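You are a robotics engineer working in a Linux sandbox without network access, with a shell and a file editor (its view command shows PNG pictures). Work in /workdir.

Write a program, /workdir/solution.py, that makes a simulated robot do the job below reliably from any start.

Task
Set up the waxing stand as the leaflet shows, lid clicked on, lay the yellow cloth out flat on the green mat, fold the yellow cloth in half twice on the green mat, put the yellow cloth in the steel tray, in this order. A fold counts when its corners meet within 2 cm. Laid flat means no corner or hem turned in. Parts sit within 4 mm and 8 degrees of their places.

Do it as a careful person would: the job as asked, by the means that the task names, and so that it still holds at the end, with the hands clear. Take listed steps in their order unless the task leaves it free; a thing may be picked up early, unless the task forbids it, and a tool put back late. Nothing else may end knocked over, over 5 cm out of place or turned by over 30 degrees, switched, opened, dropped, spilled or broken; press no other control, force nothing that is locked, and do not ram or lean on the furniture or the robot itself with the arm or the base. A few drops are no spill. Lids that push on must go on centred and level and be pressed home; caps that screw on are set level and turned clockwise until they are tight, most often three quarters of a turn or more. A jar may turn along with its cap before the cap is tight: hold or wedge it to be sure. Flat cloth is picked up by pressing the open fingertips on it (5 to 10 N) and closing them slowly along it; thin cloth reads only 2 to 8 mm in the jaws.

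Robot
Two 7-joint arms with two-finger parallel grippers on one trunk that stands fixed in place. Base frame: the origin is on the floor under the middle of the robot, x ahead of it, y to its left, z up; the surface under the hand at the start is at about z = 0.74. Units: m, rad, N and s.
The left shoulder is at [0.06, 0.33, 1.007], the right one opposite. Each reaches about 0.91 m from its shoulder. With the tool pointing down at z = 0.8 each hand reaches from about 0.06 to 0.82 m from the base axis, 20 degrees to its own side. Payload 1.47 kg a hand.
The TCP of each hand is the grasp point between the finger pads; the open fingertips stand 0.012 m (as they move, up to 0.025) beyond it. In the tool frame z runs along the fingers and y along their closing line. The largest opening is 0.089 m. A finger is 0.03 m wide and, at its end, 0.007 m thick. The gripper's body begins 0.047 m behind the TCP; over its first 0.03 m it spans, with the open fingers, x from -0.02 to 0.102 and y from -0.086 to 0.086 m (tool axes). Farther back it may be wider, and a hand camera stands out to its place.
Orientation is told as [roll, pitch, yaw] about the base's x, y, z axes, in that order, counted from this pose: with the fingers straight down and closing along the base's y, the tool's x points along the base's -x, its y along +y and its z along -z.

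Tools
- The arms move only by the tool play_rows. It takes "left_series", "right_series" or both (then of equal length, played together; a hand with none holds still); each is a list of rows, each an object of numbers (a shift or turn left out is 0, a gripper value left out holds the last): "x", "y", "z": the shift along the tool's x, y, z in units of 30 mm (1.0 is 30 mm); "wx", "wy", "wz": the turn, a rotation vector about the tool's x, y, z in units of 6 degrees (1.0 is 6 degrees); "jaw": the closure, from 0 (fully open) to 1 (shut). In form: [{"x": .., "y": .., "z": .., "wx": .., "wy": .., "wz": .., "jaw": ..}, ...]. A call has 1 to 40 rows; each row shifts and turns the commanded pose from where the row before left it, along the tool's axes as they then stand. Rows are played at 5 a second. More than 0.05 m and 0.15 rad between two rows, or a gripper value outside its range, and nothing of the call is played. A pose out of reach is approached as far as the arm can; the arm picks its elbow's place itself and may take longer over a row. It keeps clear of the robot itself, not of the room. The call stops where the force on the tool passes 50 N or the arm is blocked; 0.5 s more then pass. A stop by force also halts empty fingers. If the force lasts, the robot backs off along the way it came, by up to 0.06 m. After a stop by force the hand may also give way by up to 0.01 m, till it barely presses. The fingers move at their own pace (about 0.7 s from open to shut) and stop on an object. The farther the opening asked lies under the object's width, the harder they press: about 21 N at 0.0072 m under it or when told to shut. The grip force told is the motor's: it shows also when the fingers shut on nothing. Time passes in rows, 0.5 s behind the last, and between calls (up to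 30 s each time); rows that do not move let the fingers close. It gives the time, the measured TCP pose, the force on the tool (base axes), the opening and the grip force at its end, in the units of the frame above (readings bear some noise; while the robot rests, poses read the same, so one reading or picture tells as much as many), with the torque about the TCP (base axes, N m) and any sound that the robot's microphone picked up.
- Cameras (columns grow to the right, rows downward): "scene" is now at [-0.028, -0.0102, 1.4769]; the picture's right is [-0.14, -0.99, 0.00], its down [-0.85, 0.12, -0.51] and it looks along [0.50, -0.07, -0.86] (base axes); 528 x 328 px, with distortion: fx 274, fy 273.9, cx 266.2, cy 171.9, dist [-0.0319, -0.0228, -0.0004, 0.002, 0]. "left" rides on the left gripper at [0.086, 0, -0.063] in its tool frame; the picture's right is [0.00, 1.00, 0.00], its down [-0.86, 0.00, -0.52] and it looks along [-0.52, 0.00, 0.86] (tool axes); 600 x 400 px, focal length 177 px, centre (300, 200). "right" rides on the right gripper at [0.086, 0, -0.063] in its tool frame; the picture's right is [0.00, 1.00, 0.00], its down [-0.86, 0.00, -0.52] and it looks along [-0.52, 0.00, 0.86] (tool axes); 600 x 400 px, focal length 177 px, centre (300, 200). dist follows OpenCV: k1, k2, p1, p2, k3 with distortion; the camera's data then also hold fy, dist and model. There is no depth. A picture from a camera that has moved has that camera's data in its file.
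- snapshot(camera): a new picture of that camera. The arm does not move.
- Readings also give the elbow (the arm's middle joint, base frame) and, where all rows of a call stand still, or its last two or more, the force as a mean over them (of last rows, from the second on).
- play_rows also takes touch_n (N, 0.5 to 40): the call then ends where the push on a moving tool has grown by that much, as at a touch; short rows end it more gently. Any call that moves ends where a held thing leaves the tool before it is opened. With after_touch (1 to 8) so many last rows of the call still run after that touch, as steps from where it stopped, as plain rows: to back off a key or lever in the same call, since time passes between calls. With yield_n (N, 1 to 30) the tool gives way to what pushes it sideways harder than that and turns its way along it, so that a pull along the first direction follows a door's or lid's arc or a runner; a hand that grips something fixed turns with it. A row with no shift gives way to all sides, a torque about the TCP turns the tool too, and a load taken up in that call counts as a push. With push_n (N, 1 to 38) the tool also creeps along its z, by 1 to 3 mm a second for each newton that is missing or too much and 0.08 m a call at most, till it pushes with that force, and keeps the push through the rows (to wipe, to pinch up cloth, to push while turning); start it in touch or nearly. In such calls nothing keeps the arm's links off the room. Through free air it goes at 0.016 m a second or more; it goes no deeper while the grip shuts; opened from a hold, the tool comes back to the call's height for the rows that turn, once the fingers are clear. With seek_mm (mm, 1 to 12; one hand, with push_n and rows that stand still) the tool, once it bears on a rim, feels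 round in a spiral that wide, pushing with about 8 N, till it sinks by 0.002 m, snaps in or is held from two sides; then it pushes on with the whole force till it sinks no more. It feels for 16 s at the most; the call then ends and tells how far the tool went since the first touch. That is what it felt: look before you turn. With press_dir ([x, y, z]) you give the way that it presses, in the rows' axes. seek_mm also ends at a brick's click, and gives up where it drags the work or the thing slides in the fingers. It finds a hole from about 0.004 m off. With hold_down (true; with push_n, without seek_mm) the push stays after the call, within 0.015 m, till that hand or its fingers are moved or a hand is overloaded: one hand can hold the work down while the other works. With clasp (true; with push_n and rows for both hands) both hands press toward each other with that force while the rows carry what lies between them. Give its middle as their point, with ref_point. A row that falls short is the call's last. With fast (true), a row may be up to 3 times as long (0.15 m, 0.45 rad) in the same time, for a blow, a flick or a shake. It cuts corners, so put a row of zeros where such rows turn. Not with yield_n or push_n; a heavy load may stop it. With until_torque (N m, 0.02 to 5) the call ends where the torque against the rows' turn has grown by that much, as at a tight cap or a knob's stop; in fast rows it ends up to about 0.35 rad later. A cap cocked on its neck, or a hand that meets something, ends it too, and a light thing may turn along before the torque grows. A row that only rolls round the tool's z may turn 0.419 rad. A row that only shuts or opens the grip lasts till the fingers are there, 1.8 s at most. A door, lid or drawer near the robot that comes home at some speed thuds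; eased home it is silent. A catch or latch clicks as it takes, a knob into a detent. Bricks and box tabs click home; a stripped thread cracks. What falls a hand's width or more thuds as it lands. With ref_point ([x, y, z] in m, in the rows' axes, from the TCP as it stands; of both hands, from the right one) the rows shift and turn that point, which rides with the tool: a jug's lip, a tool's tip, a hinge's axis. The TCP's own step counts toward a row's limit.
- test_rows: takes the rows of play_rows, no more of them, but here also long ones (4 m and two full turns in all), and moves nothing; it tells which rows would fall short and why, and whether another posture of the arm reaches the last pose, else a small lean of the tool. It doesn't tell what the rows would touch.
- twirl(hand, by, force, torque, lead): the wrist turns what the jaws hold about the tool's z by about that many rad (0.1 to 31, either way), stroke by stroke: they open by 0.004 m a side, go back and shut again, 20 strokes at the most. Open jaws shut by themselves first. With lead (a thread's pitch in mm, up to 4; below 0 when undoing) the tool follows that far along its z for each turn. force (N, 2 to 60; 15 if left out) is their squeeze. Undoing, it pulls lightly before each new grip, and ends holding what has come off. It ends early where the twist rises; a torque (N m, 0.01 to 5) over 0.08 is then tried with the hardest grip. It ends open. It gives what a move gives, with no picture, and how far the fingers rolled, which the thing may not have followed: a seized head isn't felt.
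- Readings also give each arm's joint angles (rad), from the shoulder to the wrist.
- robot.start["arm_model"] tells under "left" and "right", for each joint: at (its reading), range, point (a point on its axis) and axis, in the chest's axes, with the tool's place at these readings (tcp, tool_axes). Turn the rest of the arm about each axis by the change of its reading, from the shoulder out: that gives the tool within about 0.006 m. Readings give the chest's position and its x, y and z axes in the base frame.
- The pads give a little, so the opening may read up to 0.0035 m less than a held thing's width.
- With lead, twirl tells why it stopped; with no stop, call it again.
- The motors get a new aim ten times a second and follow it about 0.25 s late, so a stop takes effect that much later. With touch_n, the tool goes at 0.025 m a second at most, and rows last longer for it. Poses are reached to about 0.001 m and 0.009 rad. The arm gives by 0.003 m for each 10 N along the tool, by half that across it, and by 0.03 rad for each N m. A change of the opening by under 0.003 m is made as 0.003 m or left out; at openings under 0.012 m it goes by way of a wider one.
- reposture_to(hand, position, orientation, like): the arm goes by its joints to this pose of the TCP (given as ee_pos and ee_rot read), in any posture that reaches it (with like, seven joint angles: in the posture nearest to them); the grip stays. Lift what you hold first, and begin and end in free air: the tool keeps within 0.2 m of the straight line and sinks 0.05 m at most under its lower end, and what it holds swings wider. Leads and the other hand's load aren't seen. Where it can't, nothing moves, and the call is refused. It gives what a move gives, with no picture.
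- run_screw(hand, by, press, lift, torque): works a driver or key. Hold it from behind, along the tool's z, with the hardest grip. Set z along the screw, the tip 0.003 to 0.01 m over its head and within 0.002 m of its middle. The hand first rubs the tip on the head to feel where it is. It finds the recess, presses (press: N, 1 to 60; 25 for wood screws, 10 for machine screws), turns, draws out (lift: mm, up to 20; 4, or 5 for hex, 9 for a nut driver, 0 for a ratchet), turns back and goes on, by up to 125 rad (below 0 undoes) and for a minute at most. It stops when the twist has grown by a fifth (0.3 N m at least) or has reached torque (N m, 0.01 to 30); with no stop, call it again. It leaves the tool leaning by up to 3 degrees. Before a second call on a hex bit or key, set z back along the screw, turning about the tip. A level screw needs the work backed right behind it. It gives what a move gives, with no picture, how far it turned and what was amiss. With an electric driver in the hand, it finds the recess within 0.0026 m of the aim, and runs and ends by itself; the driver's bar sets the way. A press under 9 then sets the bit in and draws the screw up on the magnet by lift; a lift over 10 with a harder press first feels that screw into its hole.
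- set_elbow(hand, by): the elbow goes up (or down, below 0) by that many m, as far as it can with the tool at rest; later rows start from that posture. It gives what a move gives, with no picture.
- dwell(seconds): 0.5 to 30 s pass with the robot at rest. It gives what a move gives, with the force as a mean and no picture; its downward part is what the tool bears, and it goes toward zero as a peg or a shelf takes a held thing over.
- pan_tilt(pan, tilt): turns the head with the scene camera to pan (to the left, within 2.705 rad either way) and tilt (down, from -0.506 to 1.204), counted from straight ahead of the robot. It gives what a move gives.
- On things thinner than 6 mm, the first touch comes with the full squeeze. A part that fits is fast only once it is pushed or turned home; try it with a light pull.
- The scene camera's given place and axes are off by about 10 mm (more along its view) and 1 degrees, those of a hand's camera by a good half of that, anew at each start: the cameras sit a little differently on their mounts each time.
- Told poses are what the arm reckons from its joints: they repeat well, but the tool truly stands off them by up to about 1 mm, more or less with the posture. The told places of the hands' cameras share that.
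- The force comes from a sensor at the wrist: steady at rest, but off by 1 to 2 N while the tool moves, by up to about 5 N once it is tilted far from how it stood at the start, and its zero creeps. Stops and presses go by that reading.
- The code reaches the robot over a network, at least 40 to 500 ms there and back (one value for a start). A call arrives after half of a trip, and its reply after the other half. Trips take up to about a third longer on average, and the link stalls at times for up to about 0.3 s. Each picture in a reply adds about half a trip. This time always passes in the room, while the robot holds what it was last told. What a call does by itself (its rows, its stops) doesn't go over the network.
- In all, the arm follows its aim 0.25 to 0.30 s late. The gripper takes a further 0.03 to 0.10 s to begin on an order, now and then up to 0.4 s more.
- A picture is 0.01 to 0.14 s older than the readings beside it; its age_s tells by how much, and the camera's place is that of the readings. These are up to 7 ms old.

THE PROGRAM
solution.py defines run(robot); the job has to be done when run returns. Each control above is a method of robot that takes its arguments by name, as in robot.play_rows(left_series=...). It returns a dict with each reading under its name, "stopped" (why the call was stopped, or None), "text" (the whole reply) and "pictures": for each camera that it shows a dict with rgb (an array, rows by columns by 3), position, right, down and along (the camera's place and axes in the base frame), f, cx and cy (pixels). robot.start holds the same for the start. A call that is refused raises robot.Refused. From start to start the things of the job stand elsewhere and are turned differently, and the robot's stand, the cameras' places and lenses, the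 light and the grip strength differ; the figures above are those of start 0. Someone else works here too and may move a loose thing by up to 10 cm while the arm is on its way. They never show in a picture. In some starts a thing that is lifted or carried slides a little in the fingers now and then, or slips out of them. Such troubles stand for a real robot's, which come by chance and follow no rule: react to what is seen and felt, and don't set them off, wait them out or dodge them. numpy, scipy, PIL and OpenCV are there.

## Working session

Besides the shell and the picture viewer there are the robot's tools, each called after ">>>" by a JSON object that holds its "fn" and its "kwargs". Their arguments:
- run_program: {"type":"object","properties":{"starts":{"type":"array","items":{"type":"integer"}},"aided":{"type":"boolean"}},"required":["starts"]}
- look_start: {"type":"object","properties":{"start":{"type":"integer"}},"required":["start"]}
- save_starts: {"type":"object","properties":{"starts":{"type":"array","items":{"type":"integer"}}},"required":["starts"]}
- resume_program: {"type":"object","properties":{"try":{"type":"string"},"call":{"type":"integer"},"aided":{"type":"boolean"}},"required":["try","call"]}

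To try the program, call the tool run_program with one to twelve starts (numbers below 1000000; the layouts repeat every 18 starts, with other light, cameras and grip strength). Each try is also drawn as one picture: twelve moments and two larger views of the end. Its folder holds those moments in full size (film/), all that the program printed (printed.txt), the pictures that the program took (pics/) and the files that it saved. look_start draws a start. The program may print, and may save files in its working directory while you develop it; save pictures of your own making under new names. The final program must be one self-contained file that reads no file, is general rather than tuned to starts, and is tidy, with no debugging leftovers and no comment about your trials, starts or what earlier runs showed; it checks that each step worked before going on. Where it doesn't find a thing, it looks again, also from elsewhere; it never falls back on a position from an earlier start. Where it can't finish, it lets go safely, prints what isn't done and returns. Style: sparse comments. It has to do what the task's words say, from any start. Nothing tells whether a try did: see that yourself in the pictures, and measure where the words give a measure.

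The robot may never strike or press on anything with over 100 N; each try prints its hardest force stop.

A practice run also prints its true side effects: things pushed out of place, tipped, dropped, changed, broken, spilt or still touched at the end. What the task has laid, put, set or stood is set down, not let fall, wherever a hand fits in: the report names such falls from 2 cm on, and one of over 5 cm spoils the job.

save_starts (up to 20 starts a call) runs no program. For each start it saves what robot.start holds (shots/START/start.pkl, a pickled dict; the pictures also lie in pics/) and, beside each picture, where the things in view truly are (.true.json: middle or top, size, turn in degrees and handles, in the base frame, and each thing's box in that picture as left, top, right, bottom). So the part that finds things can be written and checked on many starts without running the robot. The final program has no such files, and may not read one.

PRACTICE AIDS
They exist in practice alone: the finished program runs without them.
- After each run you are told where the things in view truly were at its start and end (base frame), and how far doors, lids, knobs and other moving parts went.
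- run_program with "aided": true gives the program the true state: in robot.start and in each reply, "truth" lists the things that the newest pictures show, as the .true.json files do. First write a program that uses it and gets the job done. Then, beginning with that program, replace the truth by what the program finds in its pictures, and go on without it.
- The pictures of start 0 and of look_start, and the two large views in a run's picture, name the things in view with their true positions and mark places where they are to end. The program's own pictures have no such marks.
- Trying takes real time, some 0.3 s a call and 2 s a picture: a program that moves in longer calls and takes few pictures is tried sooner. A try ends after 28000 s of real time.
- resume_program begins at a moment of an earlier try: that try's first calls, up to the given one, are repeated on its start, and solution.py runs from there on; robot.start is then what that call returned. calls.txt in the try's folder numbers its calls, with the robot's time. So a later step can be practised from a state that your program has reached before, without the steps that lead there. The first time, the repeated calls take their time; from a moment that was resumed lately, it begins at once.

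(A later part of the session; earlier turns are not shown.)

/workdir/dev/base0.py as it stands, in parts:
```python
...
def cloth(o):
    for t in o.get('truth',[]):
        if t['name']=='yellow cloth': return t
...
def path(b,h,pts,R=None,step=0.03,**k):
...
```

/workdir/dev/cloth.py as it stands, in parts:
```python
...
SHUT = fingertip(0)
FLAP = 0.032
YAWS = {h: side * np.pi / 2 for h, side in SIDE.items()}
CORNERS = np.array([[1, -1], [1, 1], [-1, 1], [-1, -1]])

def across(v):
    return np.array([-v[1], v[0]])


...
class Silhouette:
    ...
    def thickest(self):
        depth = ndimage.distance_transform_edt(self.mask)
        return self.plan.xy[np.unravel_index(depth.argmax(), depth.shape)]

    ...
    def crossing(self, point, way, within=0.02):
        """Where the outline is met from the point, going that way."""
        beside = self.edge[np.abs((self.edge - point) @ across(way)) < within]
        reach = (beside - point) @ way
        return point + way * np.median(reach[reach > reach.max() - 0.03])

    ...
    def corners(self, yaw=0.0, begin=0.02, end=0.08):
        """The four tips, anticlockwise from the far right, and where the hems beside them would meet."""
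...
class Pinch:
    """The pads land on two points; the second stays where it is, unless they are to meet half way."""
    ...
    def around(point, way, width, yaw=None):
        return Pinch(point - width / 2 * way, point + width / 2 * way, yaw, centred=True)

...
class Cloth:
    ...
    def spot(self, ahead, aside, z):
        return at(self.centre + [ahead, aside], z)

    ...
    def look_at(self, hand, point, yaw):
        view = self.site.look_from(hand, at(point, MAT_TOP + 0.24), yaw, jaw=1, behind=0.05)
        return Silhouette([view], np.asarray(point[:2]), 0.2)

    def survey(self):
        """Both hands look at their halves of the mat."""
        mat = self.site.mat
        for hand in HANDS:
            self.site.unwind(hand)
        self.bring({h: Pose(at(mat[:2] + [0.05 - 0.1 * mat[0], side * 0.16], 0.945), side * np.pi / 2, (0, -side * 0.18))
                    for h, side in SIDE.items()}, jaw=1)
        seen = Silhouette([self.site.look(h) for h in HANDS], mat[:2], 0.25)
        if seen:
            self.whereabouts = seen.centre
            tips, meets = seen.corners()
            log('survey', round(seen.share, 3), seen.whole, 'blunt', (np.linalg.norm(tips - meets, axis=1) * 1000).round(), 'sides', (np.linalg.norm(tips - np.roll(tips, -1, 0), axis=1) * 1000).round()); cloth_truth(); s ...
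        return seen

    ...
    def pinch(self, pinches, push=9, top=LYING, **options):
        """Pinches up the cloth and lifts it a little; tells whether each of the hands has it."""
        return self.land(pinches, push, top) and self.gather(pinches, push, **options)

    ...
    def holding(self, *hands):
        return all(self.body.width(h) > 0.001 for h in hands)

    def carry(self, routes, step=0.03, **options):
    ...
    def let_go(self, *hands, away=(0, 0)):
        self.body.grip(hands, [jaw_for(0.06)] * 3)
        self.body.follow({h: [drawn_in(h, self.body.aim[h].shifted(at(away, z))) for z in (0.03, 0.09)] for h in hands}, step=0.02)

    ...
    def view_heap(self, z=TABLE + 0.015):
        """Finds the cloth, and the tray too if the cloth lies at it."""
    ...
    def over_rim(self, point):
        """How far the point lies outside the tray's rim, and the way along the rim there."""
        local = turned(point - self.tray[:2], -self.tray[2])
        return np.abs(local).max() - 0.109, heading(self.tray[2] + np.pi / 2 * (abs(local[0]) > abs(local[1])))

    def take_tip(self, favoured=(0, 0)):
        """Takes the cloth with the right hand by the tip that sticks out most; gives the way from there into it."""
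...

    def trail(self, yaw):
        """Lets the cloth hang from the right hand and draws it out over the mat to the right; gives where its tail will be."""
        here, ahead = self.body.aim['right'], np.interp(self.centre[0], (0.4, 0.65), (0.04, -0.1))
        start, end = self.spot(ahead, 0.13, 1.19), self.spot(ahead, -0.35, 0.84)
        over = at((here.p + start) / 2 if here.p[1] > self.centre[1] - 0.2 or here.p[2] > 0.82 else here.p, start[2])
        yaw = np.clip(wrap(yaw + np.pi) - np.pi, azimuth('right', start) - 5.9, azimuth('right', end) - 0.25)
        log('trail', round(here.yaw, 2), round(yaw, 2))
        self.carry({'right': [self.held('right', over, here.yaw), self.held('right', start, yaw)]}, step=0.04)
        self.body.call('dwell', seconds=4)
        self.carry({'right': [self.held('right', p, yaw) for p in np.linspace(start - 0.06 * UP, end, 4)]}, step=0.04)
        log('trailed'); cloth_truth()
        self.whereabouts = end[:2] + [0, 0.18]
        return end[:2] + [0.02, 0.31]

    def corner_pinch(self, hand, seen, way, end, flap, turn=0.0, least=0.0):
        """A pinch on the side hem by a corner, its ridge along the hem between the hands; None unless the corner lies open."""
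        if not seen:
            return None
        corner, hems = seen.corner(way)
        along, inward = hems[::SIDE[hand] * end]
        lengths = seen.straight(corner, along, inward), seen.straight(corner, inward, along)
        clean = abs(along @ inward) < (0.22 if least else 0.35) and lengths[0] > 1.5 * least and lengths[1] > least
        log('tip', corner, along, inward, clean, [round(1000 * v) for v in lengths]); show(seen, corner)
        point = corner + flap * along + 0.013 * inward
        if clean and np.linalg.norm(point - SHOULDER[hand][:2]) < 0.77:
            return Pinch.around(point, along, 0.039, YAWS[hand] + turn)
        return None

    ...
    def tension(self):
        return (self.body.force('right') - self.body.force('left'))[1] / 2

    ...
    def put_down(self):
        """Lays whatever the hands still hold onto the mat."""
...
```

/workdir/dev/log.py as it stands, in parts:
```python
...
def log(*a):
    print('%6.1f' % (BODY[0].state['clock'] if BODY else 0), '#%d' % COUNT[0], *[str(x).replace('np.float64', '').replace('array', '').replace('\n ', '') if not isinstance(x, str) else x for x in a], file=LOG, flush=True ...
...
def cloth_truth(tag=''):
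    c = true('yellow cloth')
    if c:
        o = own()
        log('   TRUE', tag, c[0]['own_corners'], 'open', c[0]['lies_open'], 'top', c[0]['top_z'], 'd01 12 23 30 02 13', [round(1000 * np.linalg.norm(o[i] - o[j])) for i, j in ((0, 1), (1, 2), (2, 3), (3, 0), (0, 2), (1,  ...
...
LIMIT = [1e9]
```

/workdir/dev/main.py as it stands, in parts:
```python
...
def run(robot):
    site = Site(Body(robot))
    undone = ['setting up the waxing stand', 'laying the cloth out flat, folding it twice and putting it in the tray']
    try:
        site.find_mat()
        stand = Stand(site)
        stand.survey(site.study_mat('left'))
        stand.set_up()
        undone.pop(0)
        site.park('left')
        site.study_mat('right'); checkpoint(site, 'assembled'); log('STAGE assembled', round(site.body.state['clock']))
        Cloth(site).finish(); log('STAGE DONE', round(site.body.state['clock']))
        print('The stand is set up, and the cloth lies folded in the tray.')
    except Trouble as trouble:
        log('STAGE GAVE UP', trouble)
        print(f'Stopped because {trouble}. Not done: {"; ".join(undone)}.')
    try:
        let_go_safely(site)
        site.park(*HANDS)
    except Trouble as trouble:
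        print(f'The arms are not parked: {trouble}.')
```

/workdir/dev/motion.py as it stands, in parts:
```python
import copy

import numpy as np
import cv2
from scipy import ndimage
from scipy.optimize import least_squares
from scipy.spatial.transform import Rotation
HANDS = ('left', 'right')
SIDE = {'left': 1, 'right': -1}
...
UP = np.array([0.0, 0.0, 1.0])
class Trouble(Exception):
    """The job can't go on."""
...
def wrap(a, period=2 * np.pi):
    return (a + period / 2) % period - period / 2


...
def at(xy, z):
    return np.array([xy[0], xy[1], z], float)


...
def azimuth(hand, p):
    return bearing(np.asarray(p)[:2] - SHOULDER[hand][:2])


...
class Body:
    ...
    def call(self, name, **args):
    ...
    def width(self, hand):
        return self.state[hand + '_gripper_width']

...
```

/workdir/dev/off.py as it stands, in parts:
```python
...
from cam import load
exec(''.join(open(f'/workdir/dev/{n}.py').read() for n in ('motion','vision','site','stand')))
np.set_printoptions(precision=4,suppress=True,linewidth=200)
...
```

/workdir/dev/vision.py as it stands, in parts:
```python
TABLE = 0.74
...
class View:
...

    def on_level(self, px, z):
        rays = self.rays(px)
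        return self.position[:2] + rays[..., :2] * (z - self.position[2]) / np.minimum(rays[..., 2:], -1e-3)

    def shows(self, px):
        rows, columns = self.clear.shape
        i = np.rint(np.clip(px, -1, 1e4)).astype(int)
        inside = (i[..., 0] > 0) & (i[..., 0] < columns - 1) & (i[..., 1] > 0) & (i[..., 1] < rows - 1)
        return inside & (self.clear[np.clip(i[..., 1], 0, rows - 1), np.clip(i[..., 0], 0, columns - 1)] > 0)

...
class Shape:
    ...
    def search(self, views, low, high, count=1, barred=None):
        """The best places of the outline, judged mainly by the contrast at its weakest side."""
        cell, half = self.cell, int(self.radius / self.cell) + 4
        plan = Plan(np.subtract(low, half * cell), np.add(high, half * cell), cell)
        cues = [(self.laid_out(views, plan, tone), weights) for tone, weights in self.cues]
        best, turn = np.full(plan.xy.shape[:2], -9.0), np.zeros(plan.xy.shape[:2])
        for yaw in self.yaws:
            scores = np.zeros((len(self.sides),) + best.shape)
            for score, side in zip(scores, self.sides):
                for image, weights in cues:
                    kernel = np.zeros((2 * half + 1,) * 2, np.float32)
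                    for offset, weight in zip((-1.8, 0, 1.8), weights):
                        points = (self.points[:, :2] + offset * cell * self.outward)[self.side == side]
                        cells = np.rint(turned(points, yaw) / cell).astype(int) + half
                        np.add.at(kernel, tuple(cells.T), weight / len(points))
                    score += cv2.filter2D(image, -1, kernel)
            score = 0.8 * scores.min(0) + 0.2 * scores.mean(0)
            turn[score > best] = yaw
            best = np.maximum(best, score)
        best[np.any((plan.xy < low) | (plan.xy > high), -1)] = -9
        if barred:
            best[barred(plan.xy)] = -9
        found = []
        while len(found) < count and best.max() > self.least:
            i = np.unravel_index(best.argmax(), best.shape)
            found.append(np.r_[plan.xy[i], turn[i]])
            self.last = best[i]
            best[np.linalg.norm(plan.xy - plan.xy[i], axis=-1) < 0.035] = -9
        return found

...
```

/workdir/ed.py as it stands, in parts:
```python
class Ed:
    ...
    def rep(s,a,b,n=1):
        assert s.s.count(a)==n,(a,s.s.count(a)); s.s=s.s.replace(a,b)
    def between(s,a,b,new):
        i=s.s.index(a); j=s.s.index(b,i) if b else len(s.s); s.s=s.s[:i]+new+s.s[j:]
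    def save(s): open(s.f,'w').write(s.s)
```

```bash
cd /workdir; sed -n 421,802p dev/cloth.py
```

```text
        between = (body.aim['left'].p - body.aim['right'].p)[:2]
        if np.linalg.norm(between) < 0.245:
            spread = (0.255 * unit(between) - between) / 2
            self.carry({h: [self.held(h, body.aim[h].p + at(side * spread, 0.015), body.aim[h].yaw)] for h, side in SIDE.items()})
        here = {h: body.aim[h] for h in HANDS}
        gap = np.clip(np.linalg.norm(here['left'].p - here['right'].p) - 0.015, 0.25, apart)
        there = self.pair(ahead, top, gap, yaws)
        for turn in (0.5, 1, 0):
            half = {h: self.held(h, (here[h].p + there[h][0].p) / 2 + 0.03 * UP, here[h].toward(there[h][0], turn).yaw) for h in HANDS}
            room = min(hands_apart(dict(zip(HANDS, pair))) for pair in zip(*body.steps({h: [half[h]] + there[h] for h in HANDS}, 0.05).values()))
            if room > 0.004:
                break
        else:
            raise Mishap('the hands are in the way of each other')
        self.carry({h: [half[h]] + there[h] for h in HANDS}, rest=2)
        slack, trace = self.tension(), []
        while gap < apart - 0.001:
            gap = min(apart, gap + 0.009)
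            self.carry(self.pair(ahead, top, gap, yaws), rest=2)
            trace.append(round(self.tension() - slack, 1))
            if self.tension() > slack + 1.2:
                gap -= 0.005
                break
        log('hanging', round(gap, 3), 'room', round(room, 3), round(slack, 1), trace); cloth_truth()
        return top, gap

    def lay(self, begin, end, depth, apart, yaws, roll=0.0):
        begin, end = np.clip([begin, end], 0.23 - self.centre[0], [0.88, 0.9] - self.centre[0])
        top, gap = self.hang(begin, depth, apart, yaws)
        if roll:
            rolled = self.pair(begin + 0.12 * roll, top, gap, yaws)
            self.carry({h: [drawn_in(h, swung(p, [roll, 0]))] for h, (p,) in rolled.items()}, rest=4); cloth_truth('rolled')
            self.carry(self.pair(begin, top, gap, yaws))
        for share in (0, 0.5, 1):
            self.carry(self.pair(begin + share * (end - begin), top - 0.025 + share * (0.85 - top), gap, yaws))
        log('laid'); cloth_truth()
        return gap

    def open_up(self, regrip):
        """From any state to lying roughly open: one corner trails, the next two hang from the diagonal."""
        end, turn = self.end, self.end * np.pi / 4
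        self.aside('left')
        inward = self.take_tip()
        if regrip:
            self.trail(self.body.aim['right'].yaw)
            self.let_go('right', away=(0, -0.04))
            inward = self.take_tip((0, 1))
        face_up = self.body.aim['right'].yaw + np.pi / 2 - bearing(inward)
        for twist, last in ((1.3, False), (0.9, False), (1.6, True)):
            seen = self.look_at('left', self.trail(face_up + twist), np.pi / 2)
            pinch = self.corner_pinch('left', seen, [0, 1], end, 0.047, turn, 0.05)
            if seen and last and not pinch:
                pinch = self.tip_pinch('left', seen, [0, 1], end, turn)
            if pinch and self.pinch({'left': pinch}):
                break
            self.aside('left')
        else:
            return False
        yaws = {'left': np.pi / 2 + turn, 'right': self.body.aim['right'].yaw}
        self.lay(0.19 * end, -0.11 * end, 0.26, 0.36, yaws, 0.8 * (end < 0))
        self.let_go('right', away=(-0.01 * end, -0.07))
        seen = self.look_at('right', self.spot(0.07 * end, -0.02, 0), turn - np.pi / 2); cloth_truth('kite')
        if not seen:
            return False
        pinch = self.corner_pinch('right', seen, [end, -0.3], end, 0.047, turn, 0.04)
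        return self.pinch({'right': pinch or self.tip_pinch('right', seen, [end, -0.3], end, turn)}) and self.lay_down(end)

    def lay_down(self, end):
        """Lays the hanging cloth down toward that end of the mat; the free hem, at the other end, comes out clean."""
        gap = self.lay(-0.21 * end, 0.09 * end, CLOTH - 0.04, CLOTH - 0.03, YAWS)
        self.carry(self.pair(np.clip(0.18 * end, 0.26 - self.centre[0], 0.82 - self.centre[0]), 0.785, gap, YAWS))
        self.let_go(*HANDS, away=(0.01 * end, 0))
        return True

    def hem_pinches(self, seen, end, strict):
        """Pinches by the corners of the hem at that end: both corners must lie open, or, if not strict, one."""
        pinches = {h: self.corner_pinch(h, seen, [end, side], end, FLAP) for h, side in SIDE.items()}
        if not (all if strict else any)(pinches.values()):
            return None
        pinches = {h: p or self.tip_pinch(h, seen, [end, SIDE[h]], end) for h, p in pinches.items()}
        apart = np.linalg.norm(pinches['left'].middle - pinches['right'].middle)
        return pinches if (0.258 if strict else 0.225) < apart < CLOTH + 0.004 else None

    def lay_anew(self, pinches, end):
        return self.pinch(pinches) and self.lay_down(end)

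    def tug(self, seen, end, goal, push=7):
        """Drags the hem at that end by its corners, under shut fingertips, till it lies as far ahead as the goal."""
        meets = seen.corners()[1][[1, 0] if end > 0 else [2, 3]]
        left = unit(meets[0] - meets[1])
        outward, bent = -end * across(left), CLOTH + 0.004 - np.linalg.norm(meets[0] - meets[1])
        aside = meets.mean(0)[1] + np.clip(self.centre[1] - meets.mean(0)[1], -0.012, 0.012)
        poses, shifts, jaws = {}, {}, {h: [1] * 3 for h in HANDS}
        for (hand, side), corner in zip(SIDE.items(), meets):
            point = seen.crossing(corner - side * 0.02 * left, outward, 0.008) - 0.009 * outward
            there = np.array([goal - 0.009 * end, aside + side * (CLOTH / 2 - 0.018)])
            leaned = [self.touching(hand, p, YAWS[hand], 0, LYING + 0.004).shifted(at(point - p, 0)) for p in (point, there)]
            poses[hand], shifts[hand] = max(leaned, key=lambda p: np.linalg.norm(p.lean)), there - point
        log('tug', end, 'bent', round(1000 * bent), [(s * 1000).round() for s in shifts.values()])
        self.press(poses, {h: 1 for h in HANDS}, push)
        apart = {h: side * np.clip(bent / 2, 0.002, 0.012) * left for h, side in SIDE.items()}
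        self.drag(apart, jaws, push)
        rows = int(np.linalg.norm(shifts['left']) / 0.008) + 2
        self.drag({h: shifts[h] - apart[h] for h in HANDS}, {h: [1] * rows for h in HANDS}, push)
        log('  tugged', [self.body.force(h) for h in HANDS])
        self.rise(HANDS)
        return True

    def draw_flat(self, seen):
        """Tugs the clean hem till the rest falls flat behind it, and the other hem if that took it off the mat."""
        end = self.end
        edge, rear = end * self.site.mat[0] + MAT_SIDE / 2, np.sort(end * seen.corners()[1][:, 0])[:2].mean()
        front = np.clip(rear + CLOTH + 0.038, edge - 0.012, edge + 0.026)
        self.attempt(self.tug, seen, end, end * front)
        seen = self.survey(); stage('tug')
        if front > edge + 0.003 and seen.share > 0.94:
            self.attempt(self.tug, seen, -end, end * (edge - 0.008 - CLOTH))
            seen = self.survey(); stage('back')
        return seen

    def unpinch(self, width, push=7):
        """Opens the pads along the cloth, so that they draw the ridges flat."""
        self.bear({h: 1 for h in HANDS}, push)
        for jaws in (np.linspace(jaw_for(0.012), jaw_for(0.02), 5), np.linspace(jaw_for(0.02), jaw_for(width), 8)):
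            self.drag({h: np.zeros(2) for h in HANDS}, {h: jaws for h in HANDS}, push)
            self.level_pads({h: jaws[-1] for h in HANDS}, push)
        self.rise(HANDS)

    @staticmethod
    def shortfall(seen, first):
        """By how much the cloth is too short from three points on the hem after that corner."""
        a, b = seen.corners()[1][[first, first + 1]]
        outward = -across(unit(b - a))
        return [CLOTH - (seen.crossing(p, outward, 0.01) - seen.crossing(p, -outward, 0.01)) @ outward
                for p in np.linspace(a + 0.06 * (b - a), b + 0.06 * (a - b), 3)]

    def hem_lengths(self, hand, way, outward):
        """How long the hem is from the pinch on, that way and the other way."""
        view, point, lengths = self.site.look(hand), self.fingertips(hand), []
        for sign in (1, -1):
            seen = Silhouette([view], point + sign * 0.115 * way - 0.02 * outward, 0.08, least=0.2)
            lengths.append(sign * way @ (seen.crossing(point - 0.02 * outward, sign * way) - point) if seen else np.nan)
        log('  lengths', hand, (np.array(lengths) * 1000).round()); cloth_truth()
        return lengths

    def parted_evenly(self, way, width, near=None):
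        """Whether the pinches have the cloth by its middle; if not, they are undone."""
        if self.holding(*HANDS):
            outward = unit(self.fingertips('left') - self.fingertips('right'))
            lengths = {h: self.hem_lengths(h, way, side * outward) for h, side in SIDE.items()}
            if not any(abs(a - b) > (0.0135 if h == near else 0.019) + self.slack or a + b < CLOTH - width - 0.016 - self.slack
                       for h, (a, b) in lengths.items()):
                return True
        self.body.follow({h: [self.pinched[h].shifted(0.003 * UP)] for h in HANDS}, step=0.01)
        self.unpinch(width + 0.025)
        return False

    def fold(self, way, end, low=0.005, apart=0.0):
        """Lifts the cloth by the line between the hands and lays both halves down together, going that way."""
        body, top = self.body, CLOTH / 2 + 0.011
        shift = end - np.mean([self.fingertips(h) for h in HANDS], 0)
        outward = apart / 2 * unit(self.fingertips('left') - self.fingertips('right'))
        path = [(0.21, top), (0.18, top - 0.038), (0.135, top - 0.05), (0, low)]
        for xy, z in [((0, 0), top)] + [(shift - back * way, z) for back, z in path]:
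            self.carry({h: [self.leaning(h, p.shifted(at(xy + SIDE[h] * outward, z)))] for h, p in self.pinched.items()},
                       step=0.02, rest=2 * (z == top))
            if z == top and np.any(xy): refresh('right'); cloth_truth('hang')
        refresh('right'); cloth_truth('down')
        body.grip(HANDS, [jaw_for(0.02)])
        if not body.follow({h: [self.leaning(h, body.aim[h].shifted(at(0.04 * way, z))) for z in (0, 0.05)] for h in HANDS}, step=0.012):
            self.rise(HANDS)

    @staticmethod
    def leaning(hand, pose):
        way = pose.R[:2, 0] * np.sign(pose.R[:2, 0] @ heading(azimuth(hand, pose.p)))
        for lean in np.arange(0, 0.6, 0.02):
            if stretch(hand, swung(pose, lean * way)) < ARM_SPAN:
                break
        return swung(pose, lean * way)

    def fold_once(self, seen, width=0.038):
        """Takes the side hems by their middles; what the cloth lacks in length is mostly in the hem that was held."""
        meets, middles = seen.corners()[1], {}
        for hand, (far, near) in (('left', meets[[1, 2]]), ('right', meets[[0, 3]])):
            lacking = CLOTH + 0.008 - np.linalg.norm(far - near)
            middles[hand] = (far + near) / 2 - (0.3 * self.end * lacking + 0.001) * unit(far - near)
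        left = unit(middles['left'] - middles['right'])
        ahead = -across(left)
        pinches = {h: Pinch.around(seen.crossing(middles[h], side * left) - side * 0.012 * left, ahead, width, side * np.pi / 2)
                   for h, side in SIDE.items()}
        self.pinch(pinches, firm=0.001)
        if not self.parted_evenly(ahead, width):
            return False
        self.fold(ahead, self.centre + [np.interp(self.centre[0], (0.42, 0.55), (0.12, 0.02)), 0])
        return True

    @staticmethod
    def on_edge(hand, point, inward, lean, width, z=LYING):
        """The pose that has the fingertips' outer edge over the point; with a lean, that edge is the lowest."""
        middle = at(point + 0.015 * np.cos(lean) * inward, z + 0.015 * abs(np.sin(lean)))
        pose = Pose(middle, own_yaw(hand, point, bearing(inward)), lean * inward)
        return pose.shifted(-fingertip(width) * pose.R[:, 2])

    def fold_again(self, seen, width=0.035, back=0.011):
        """Pads take only the layer they bear on: they push the upper hem back and then rock onto the lower one."""
        body, jaws = self.body, {h: jaw_for(width) for h in HANDS}
        meets = seen.corners(begin=0.015, end=0.07)[1]
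        hem, fold = (meets[2] + meets[3]) / 2, (meets[0] + meets[1]) / 2
        left = unit(meets[1] + meets[2] - meets[0] - meets[3])
        ahead = -across(left)
        hem, fold = seen.crossing(hem, -ahead), seen.crossing(fold, ahead)
        near, far = HANDS if fold[1] < 0 and fold[0] > 0.6 or fold[1] < -0.15 else HANDS[::-1]
        poses = {near: self.on_edge(near, hem - 0.005 * ahead, ahead, -0.05, width, LYING + 0.004)}
        for lean in np.arange(0.1, -0.5, -0.02):
            poses[far] = self.on_edge(far, fold + np.interp(lean, (-0.1, 0.1), (0.015, -0.004)) * ahead, -ahead, lean, width, LYING + 0.005)
            if stretch(far, poses[far].shifted(0.04 * UP)) < ARM_SPAN:
                break
        log('fold 2', hem, fold, near, lean, hands_apart(poses, width))
        self.bring({near: self.on_edge(near, hem, ahead, 0.4, width, LYING + 0.04)}, jaws)
        rocked = body.load(near); log('  rocked zero', rocked)
        for hand in (near, far):
            self.press({hand: poses[hand]}, {hand: jaws[hand]}, 6)
            self.level_pads({hand: jaws[hand]}, 6)
            for by, leans in ((back, (-0.05, -0.05)), (0, (-0.05, 0.15)), (0, (0.15, 0.4))) * (hand == near):
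                a, b = (self.on_edge(near, hem + k * by * ahead, ahead, lean, width) for k, lean in enumerate(leans))
                here = body.aim[near]
                self.slide({near: Pose(here.p + b.p - a.p, here.yaw, here.lean + b.lean - a.lean)}, {near: [jaws[near]] * 5}, 6)
        refresh(near); stage('rocked'); log('  leans', [body.aim[h].lean for h in (near, far)])
        self.zero[near] = rocked
        self.bear(jaws, 6)
        pinches = {h: Pinch.around(p, left, width) for h, p in ((near, hem), (far, fold))}
        self.close(pinches, 7)
        if not self.parted_evenly(left, width, near):
            return False
        self.fold(-left, (hem + fold) / 2 - 0.07 * left, 0.013, 0.004)
        return True

    def find_tray(self):
        site, near = self.site, self.tray[:2]
        for height, within in ((1.06, 0.13), (1.14, 0.25)):
            view = site.look_from('right', at(near, height), jaw=1, behind=0.06)
            for self.tray in TRAY.search([view], near - within, near + within):
                log('tray', self.tray, TRAY.last, [(t['centre'], t['yaw']) for t in true('steel tray')])
                return
        raise Trouble('the steel tray is not to be seen')

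    def stow(self, seen, deep):
        """Takes the folded cloth across the middle of its last fold and draws it over the rim into the tray."""
        body, meets = self.body, seen.corners(begin=0.015, end=0.07)[1]
        fold, hem = (meets[0] + meets[3]) / 2, (meets[1] + meets[2]) / 2
        inward = unit(hem - fold)
        pinch = Pinch.inside(seen.crossing(fold, -inward), inward, -0.012, deep, -np.pi, step=0.004)
        log('stow', fold, hem)
        if not self.pinch({'right': pinch}, push=7, top=LYING + 0.004, firm=0):
            return False
        turn = wrap(self.tray[2] - bearing(inward), np.pi / 2)
        way, yaw, self.whereabouts = -turned(inward, turn), body.aim['right'].yaw + turn, self.tray[:2]
        for back, z in ((0.2, 0.05), (0.14, 0.055), (0.02, 0.045), (0, 0.012)):
            point = at(self.tray[:2] + (CLOTH / 4 - 0.018 - back) * way, MAT_TOP + SHUT + z)
            self.carry({'right': [self.held('right', point, yaw)]}, step=0.015)
        body.grip(['right'], [jaw_for(0.02)])
        body.go('right', drawn_in('right', body.aim['right'].shifted(at(0.005 * way, 0.06))), step=0.012)
        return True

    def put_down(self):
        """Lays whatever the hands still hold onto the mat."""
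        body = self.body
        hands = [h for h in HANDS if self.holding(h) and body.width(h) < 0.015]
        if all(body.aim[h].p[2] < 0.82 for h in hands):
            return self.let_go(*HANDS)
        for hand in HANDS:
            if hand not in hands:
                self.aside(hand)
        if hands:
            middle = np.mean([body.aim[h].p for h in hands], 0)
            body.follow({h: [self.held(h, 0.96 * (body.aim[h].p - middle) + self.spot(0.05, 0, z), body.aim[h].yaw) for z in (max(middle[2], 0.9), 0.8)]
                         for h in hands}, step=0.03)
            self.let_go(*hands)

    @staticmethod
    def outline(seen, **options):
        """The sides' lengths, from the far one anticlockwise, and how blunt each tip is."""
        tips, meets = seen.corners(**options)
        return np.linalg.norm(meets - np.roll(meets, -1, 0), axis=1), np.linalg.norm(tips - meets, axis=1)

    def on_mat(self, seen):
        return np.abs(turned(seen.edge - self.site.mat[:2], -self.site.mat[2])).max() < MAT_SIDE / 2 + 0.01

    def is_flat(self, seen):
        if seen.share < 0.955 - 3 * self.slack:
            return False
        short, blunt = [self.shortfall(seen, first) for first in (0, 1)], self.outline(seen)[1]
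        log('flat?', round(seen.share, 3), (blunt * 1000).round(), (np.array(short) * 1000).round(), self.on_mat(seen))
        return blunt.max() < 0.0105 + self.slack / 2 and np.max(short) < 0.013 + self.slack and self.on_mat(seen)

    def is_folded(self, seen, times):
        """Layers that miss each other make the outline larger, by half of what they miss by."""
        if not seen:
            return False
        over = self.outline(seen, begin=0.015, end=0.07)[0] - [CLOTH / times, CLOTH / 2] * 2
        log('STAGE over', (over * 1000).round(), round(seen.share, 3))
        return -0.015 < over.min() and over.max() < 0.014 + self.slack and seen.share < (0.532, 0.275)[times - 1] + 2 * self.slack

    def attempt(self, step, *args):
        if self.body.state['clock'] > LIMIT[0]: raise Trouble('time')
        try:
            if step(*args):
                return True
            log('STAGE missed', step.__name__)
        except Mishap as e:
            log('STAGE slipped', step.__name__, e)
        self.put_down()
        return False

    def next_hem(self, seen, held):
        """The pinches and the end for laying the cloth down anew; best is the hem that wasn't held last."""
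        if not seen:
            return None
        if seen.share > 0.6:
            first = -held if held else self.end
            choices = [(first, True), (-first, True), (first, False), (-first, False)]
        else:
            choices = [(-1, False)] if held is None and 0.42 < seen.share < 0.56 else []
        for end, strict in choices:
            pinches = self.hem_pinches(seen, end, strict)
            if pinches:
                return pinches, end
        return None

    def lay_out(self, seen):
        """Opens the cloth up and lays it down by one hem and the other till it lies flat."""
        held, passes, openings = None, 0, 0
        ready = bool(seen) and seen.share > 0.9 and not self.is_flat(seen)
        for _ in range(18):
            if ready:
                seen = self.draw_flat(seen)
            if seen and self.is_flat(seen):
                return seen
            self.slack += 0.0003 * ready
            hem = self.next_hem(seen, held) if passes < 6 else None
            if hem:
                laid, held, passes = self.attempt(self.lay_anew, *hem), hem[1], passes + 1
            else:
                laid = self.attempt(self.open_up, bool(seen) and openings % 2 == 0)
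                held, passes, openings = self.end, 0, openings + 1
            seen = self.survey(); stage('anew' if hem else 'rough')
            ready = laid and held != self.end and seen.share > 0.82
        raise Trouble('the cloth could not be laid out flat')

    def fold_twice(self, seen):
        """Gives the outline that is left, and whether it is that of the cloth folded twice."""
        for times, step in ((1, self.fold_once), (2, self.fold_again)):
            done = self.attempt(step, seen)
            seen = self.survey(); stage('fold%d' % times)
            if not (done and self.is_folded(seen, times)):
                return seen, False
        return seen, True

    def put_away(self, seen):
        """Gives the outline that is left, and whether it is that of the folded cloth in the tray."""
        self.aside('left')
        for deep in (0.031, 0.035, 0.039):
            self.find_tray()
            self.attempt(self.stow, seen, deep)
            seen = self.view_heap(LYING + 0.002); stage('tray')
            log('STAGE rim', round(1000 * max(self.over_rim(p)[0] for p in seen.edge[::10])))
            if max(self.over_rim(p)[0] for p in seen.edge[::10]) < 0:
                return seen, self.is_folded(seen, 2)
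            if not self.is_folded(seen, 2):
                break
        return seen, False

    def finish(self):
        seen = None
        for _ in range(5):
            seen, done = self.fold_twice(self.lay_out(seen))
            if done:
                seen, done = self.put_away(seen)
            if done:
                return
            self.slack += 0.001
        raise Trouble('the corners of the folded cloth do not meet')
```

```bash
cd /workdir; cat ed.py; cat undef.py; cat mk.sh; cp dev/cloth.py dev/cloth_v19.py; awk 'length>120{print FILENAME": "FNR": "length}' dev/motion.py dev/vision.py dev/site.py dev/stand.py dev/cloth.py dev/main.py | wc -l; python3 -c "import pyflakes" ; python3 -c "import black"; python3 -c "import pycodestyle"; python3 --version
```

```text
class Ed:
    def __init__(s,f): s.f=f; s.s=open(f).read()
    def rep(s,a,b,n=1):
        assert s.s.count(a)==n,(a,s.s.count(a)); s.s=s.s.replace(a,b)
    def between(s,a,b,new):
        i=s.s.index(a); j=s.s.index(b,i) if b else len(s.s); s.s=s.s[:i]+new+s.s[j:]
    def save(s): open(s.f,'w').write(s.s)
import ast,builtins,sys
t=ast.parse(open(sys.argv[1]).read())
defined=set(dir(builtins))
for n in ast.walk(t):
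    if isinstance(n,(ast.FunctionDef,ast.ClassDef)): defined.add(n.name)
    if isinstance(n,ast.Name) and isinstance(n.ctx,ast.Store): defined.add(n.id)
    if isinstance(n,ast.arg): defined.add(n.arg)
    if isinstance(n,(ast.Import,ast.ImportFrom)): defined|={(a.asname or a.name).split('.')[0] for a in n.names}
    if isinstance(n,ast.ExceptHandler) and n.name: defined.add(n.name)
print('undefined',{n.id for n in ast.walk(t) if isinstance(n,ast.Name) and n.id not in defined})
attrs={n.attr for n in ast.walk(t) if isinstance(n,ast.Attribute)}; names={n.id for n in ast.walk(t) if isinstance(n,ast.Name) and isinstance(n.ctx,ast.Load)}
print('unused',[n.name for n in ast.walk(t) if isinstance(n,ast.FunctionDef) and n.name not in attrs|names and not n.name.startswith('__')])
stored={n.attr for n in ast.walk(t) if isinstance(n,ast.Attribute) and isinstance(n.ctx,ast.Store)}
print('self attrs',{n.attr for n in ast.walk(t) if isinstance(n,ast.Attribute) and isinstance(n.value,ast.Name) and n.value.id in('self','site','body') and n.attr not in stored|defined})
#!/bin/bash
cd /workdir; cat dev/motion.py dev/vision.py dev/site.py dev/stand.py $(ls dev/cloth.py 2>/dev/null) dev/log.py > solution.py; cat >> solution.py
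python3 -m py_compile solution.py
36
Python 3.13.15Traceback (most recent call last):
  File "<string>", line 1, in <module>
    import pyflakes
ModuleNotFoundError: No module named 'pyflakes'
Traceback (most recent call last):
  File "<string>", line 1, in <module>
    import black
ModuleNotFoundError: No module named 'black'
Traceback (most recent call last):
  File "<string>", line 1, in <module>
    import pycodestyle
ModuleNotFoundError: No module named 'pycodestyle'
```

```bash
cd /workdir; cat > edit20.py <<'EOF'
from ed import Ed
e = Ed('dev/cloth.py')
e.rep("over.max() < 0.014 + self.slack and seen.share < (0.532, 0.275)", "over.max() < 0.0155 + self.slack and seen.share < (0.532, 0.2775)")
e.rep("""        if self.body.state['clock'] > LIMIT[0]: raise Trouble('time')
""", """        if self.body.state['clock'] > TIME_LIMIT:
            raise Trouble('the cloth takes too long')
""")
e.rep("FLAP = 0.032\n", "FLAP = 0.032\nTIME_LIMIT = 1200\n")
e.rep("""        beside = self.edge[np.abs((self.edge - point) @ across(way)) < within]
        reach = (beside - point) @ way
""", """        off = np.abs((self.edge - point) @ across(way))
        reach = (self.edge[off < max(within, off.min() + 0.001)] - point) @ way
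""")
e.between("    def put_down(self):", "    @staticmethod\n    def outline", '''    def put_down(self):
        """Lets go; cloth that still hangs from a hand is drawn out over the mat first."""
        body = self.body
        hands = [h for h in HANDS if self.holding(h) and body.width(h) < 0.015 and body.aim[h].p[2] > 0.85]
        if hands:
            hand, other = hands[-1], HANDS[hands[-1] == 'left']
            self.let_go(other)
            self.aside(other)
            with suppress(Mishap):
                self.trail(hand, body.aim[hand].yaw)
        self.let_go(*HANDS)

''')
e.between("    def trail(self, yaw):", "    def corner_pinch", '''    def take_corner(self):
        """Draws the cloth out till it lies long, and takes its tail."""
        for attempt in range(4):
            if attempt % 2:
                place = self.view_heap().thickest()
                self.pinch({'right': Pinch.around(place, self.over_rim(place)[1], 0.044)}, top=TABLE + 0.03, firm=0.0018)
            else:
                self.take_tip()
            self.trail('right', self.body.aim['right'].yaw)
            self.let_go('right', away=(0, -0.04))
            if np.ptp(self.view_heap().edge[:, 1]) > 0.25:
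                break
        return self.take_tip((0, 1))

    def trail(self, hand, yaw):
        """Lets the cloth hang from the hand and draws it out over the mat to that side; gives where its tail will be."""
        here, side = self.body.aim[hand], SIDE[hand]
        ahead, aside = np.interp(self.centre[0], (0.4, 0.65), (0.04, -0.1)), 0.16 if hand == 'left' else -0.35
        start, end = self.spot(ahead, -0.13 * side, 1.19), self.spot(ahead, aside, 0.84)
        over = at((here.p + start) / 2 if here.p[1] > self.centre[1] - 0.2 or here.p[2] > 0.82 else here.p, start[2])
        limits = sorted([azimuth(hand, start) + 5.9 * side, azimuth(hand, end) + 0.25 * side])
        yaw = np.clip(wrap(yaw - side * np.pi) + side * np.pi, *limits)
        log('trail', round(here.yaw, 2), round(yaw, 2))
        self.carry({hand: [self.held(hand, over, here.yaw), self.held(hand, start, yaw)]}, step=0.04)
        self.body.call('dwell', seconds=4)
        self.carry({hand: [self.held(hand, p, yaw) for p in np.linspace(start - 0.06 * UP, end, 4)]}, step=0.04)
        log('trailed'); cloth_truth()
        self.whereabouts = end[:2] - [0, 0.18 * side]
        return end[:2] + [0.02, -0.31 * side]

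''')
e.rep("""        inward = self.take_tip()
        if regrip:
            self.trail(self.body.aim['right'].yaw)
            self.let_go('right', away=(0, -0.04))
            inward = self.take_tip((0, 1))
""", """        inward = self.take_corner() if regrip else self.take_tip()
""")
e.rep("""            seen = self.look_at('left', self.trail(face_up + twist), np.pi / 2)
""", """            seen = self.look_at('left', self.trail('right', face_up + twist), np.pi / 2)
            if not seen:
                return False
""")
e.rep("if seen and last and not pinch:", "if last and not pinch:")
e.rep("held, passes, openings = None, 0, 0", "held, passes = None, 0")
e.rep("""                laid = self.attempt(self.open_up, bool(seen) and openings % 2 == 0)
                held, passes, openings = self.end, 0, openings + 1
""", """                laid, held, passes = self.attempt(self.open_up, bool(seen)), self.end, 0
""")
e.save()
e = Ed('dev/motion.py'); e.rep("import copy\n\nimport numpy as np\nimport cv2\n", "import copy\nfrom contextlib import suppress\n\nimport cv2\nimport numpy as np\n"); e.save()
EOF
python3 edit20.py
cat > strip.py <<'EOF'
import ast, re
DEBUG = {'log', 'truth', 'cloth_truth', 'show', 'checkpoint', 'refresh', 'stage'}
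src = ''.join(open(f'dev/{n}.py').read() for n in ('motion', 'vision', 'site', 'stand', 'cloth', 'main'))
def is_debug(n):
    if isinstance(n, ast.Expr) and isinstance(n.value, ast.Call) and isinstance(n.value.func, ast.Name):
        return n.value.func.id in DEBUG
    return isinstance(n, ast.If) and not n.orelse and all(map(is_debug, n.body))
cuts = []
def walk(n):
    for c in ast.iter_child_nodes(n):
        if isinstance(c, ast.stmt) and is_debug(c): cuts.append(c)
        else: walk(c)
walk(ast.parse(src))
lines = src.split('\n'); touched = set()
for c in sorted(cuts, key=lambda c: (-c.lineno, -c.col_offset)):
    assert c.lineno == c.end_lineno
    l = lines[c.lineno - 1]; lines[c.lineno - 1] = l[:c.col_offset] + l[c.end_col_offset:]; touched.add(c.lineno - 1)
out = []
for i, l in enumerate(lines):
    if i in touched:
        l = re.sub(r'[;\s]+$', '', l)
        if not l.strip(): continue
    out.append(l)
open('job.py', 'w').write('\n'.join(out))
EOF
python3 strip.py; python3 - <<'EOF'
import sys; sys.path.insert(0,'/workdir')
from ed import Ed
e = Ed('/workdir/job.py')
e.rep("""            self.whereabouts = seen.centre
            tips, meets = seen.corners()
""", """            self.whereabouts = seen.centre
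""")
e.rep("slack, trace = self.tension(), []", "slack = self.tension()")
e.rep("            trace.append(round(self.tension() - slack, 1))\n", "")
e.rep("            self.last = best[i]\n", "")
e.between("    def on_level", "    def shows", "")
e.rep("""        try:
            if step(*args):
                return True
        except Mishap as e:
""", """        with suppress(Mishap):
            if step(*args):
                return True
""")
e.save()
EOF
python3 -m py_compile job.py; python3 undef.py job.py; grep -n ";" job.py | grep -v '"""'; wc job.py; awk 'length>120{print FNR": "$0}' job.py
```

```text
undefined set()
unused ['run', 'rays']
self attrs set()
1851:        print(f'Stopped because {trouble}. Not done: {"; ".join(undone)}.')
 1856 11037 92013 job.py
386:         self.points, self.ways = along_outline(level(outline, z), min(0.005, self.radius / 20), 0 if self.round else 0.002)
586:             for box in [*hand_boxes(self.body.width(camera))[:6], np.array([(-0.03, -0.056, -0.056), (0.032, 0.056, -0.045)])]:
707: TOPPLED = Part('toppled rest', REST_FACE, 0.016, [(0, 0.07, 0), (np.pi, 0.07, 0), (np.pi / 2, 0.04, 1), (-np.pi / 2, 0.04, 1)],
759:                 self.plate = min((place + [0, 0, turn] for turn in (0, np.pi)), key=lambda p: -self.slot_marks(views, p))
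900:         return abs(self.body.width(self.hand) - width + 0.001) < 0.004 and 'left the tool' not in str(self.body.state['stopped'])
909:         arrived = self.holding(width) and site.travel(self.hand, put.shifted((part.entry + 0.018) * UP), floor, step=0.02)
982:         spot = spots[np.argmin([sum(self.cost(p, OPENING, cloud, 0.03) for p in self.upending(s)) + 0.02 * i for i, s in enumerate(spots)])]
993:         if site.travel(hand, low.shifted(0.03 * UP), jaw=0) and self.lower(low, 6) < 0.003 and self.clasp(OPENING, 0.07):
1080:             edge = max(cv2.findContours(self.mask.astype(np.uint8), cv2.RETR_EXTERNAL, cv2.CHAIN_APPROX_NONE)[0], key=len)
1130:         return reach[np.argmin(np.r_[self.covers(hem + 0.004 * inward) & ~self.covers(hem - 0.004 * inward), False][:len(reach)] & (reach < reach[-1]))]
1186:         self.bring({h: Pose(at(mat[:2] + [0.05 - 0.1 * mat[0], side * 0.16], 0.945), side * np.pi / 2, (0, -side * 0.18))
1197:             routes = {h: [drawn_in(h, p.raised(max(p.p[2], floor))) for p in (body.aim[h], goal)] + [goal] for h, goal in poses.items()}
1253:             series[hand + '_series'] = [dict(row, jaw=float(j)) for row, j in zip(rows + [{}] * 2, np.pad(jaws[hand], (0, 2), 'edge'))]
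1285:             other = [self.site.other_hand(hand)] * (len(pinches) == 1) + [hand_points(p, pinch.width) for p in poses.values()]
1301:         self.drag({h: p.shift * p.way for h, p in pinches.items()}, {h: np.linspace(j, 1, 9)[1:] for h, j in jaws.items()}, push)
1315:         body.follow({h: [body.aim[h]] * 2 + [p.raised(body.aim[h].p[2]), p] for h, p in goals.items()}, jaw=jaws, step=0.01)
1327:             weak = {h: Pinch.around(p.middle, p.way, p.width + wider) for h, p in pinches.items() if self.body.width(h) < firm}
1356:         self.body.follow({h: [drawn_in(h, self.body.aim[h].shifted(at(away, z))) for z in (0.03, 0.09)] for h in hands}, step=0.02)
1399:             tip, inward = max((seen.tip(heading(a), 0.06) for a in np.arange(0, 6.2, np.pi / 12)), key=lambda t: merit(t[0]))
1415:                 self.pinch({'right': Pinch.around(place, self.over_rim(place)[1], 0.044)}, top=TABLE + 0.03, firm=0.0018)
1425:         """Lets the cloth hang from the hand and draws it out over the mat to that side; gives where its tail will be."""
1439:         """A pinch on the side hem by a corner, its ridge along the hem between the hands; None unless the corner lies open."""
1469:             self.carry({h: [self.held(h, body.aim[h].p + at(side * spread, 0.015), body.aim[h].yaw)] for h, side in SIDE.items()})
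1474:             half = {h: self.held(h, (here[h].p + there[h][0].p) / 2 + 0.03 * UP, here[h].toward(there[h][0], turn).yaw) for h in HANDS}
1475:             room = min(hands_apart(dict(zip(HANDS, pair))) for pair in zip(*body.steps({h: [half[h]] + there[h] for h in HANDS}, 0.05).values()))
1526:         return self.pinch({'right': pinch or self.tip_pinch('right', seen, [end, -0.3], end, turn)}) and self.lay_down(end)
1557:             leaned = [self.touching(hand, p, YAWS[hand], 0, LYING + 0.004).shifted(at(point - p, 0)) for p in (point, there)]
1608:             if not any(abs(a - b) > (0.0135 if h == near else 0.019) + self.slack or a + b < CLOTH - width - 0.016 - self.slack
1622:             self.carry({h: [self.leaning(h, p.shifted(at(xy + SIDE[h] * outward, z)))] for h, p in self.pinched.items()},
1625:         if not body.follow({h: [self.leaning(h, body.aim[h].shifted(at(0.04 * way, z))) for z in (0, 0.05)] for h in HANDS}, step=0.012):
1644:         pinches = {h: Pinch.around(seen.crossing(middles[h], side * left) - side * 0.012 * left, ahead, width, side * np.pi / 2)
1670:             poses[far] = self.on_edge(far, fold + np.interp(lean, (-0.1, 0.1), (0.015, -0.004)) * ahead, -ahead, lean, width, LYING + 0.005)
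1681:                 self.slide({near: Pose(here.p + b.p - a.p, here.yaw, here.lean + b.lean - a.lean)}, {near: [jaws[near]] * 5}, 6)
1748:         return -0.015 < over.min() and over.max() < 0.0155 + self.slack and seen.share < (0.532, 0.2775)[times - 1] + 2 * self.slack
```

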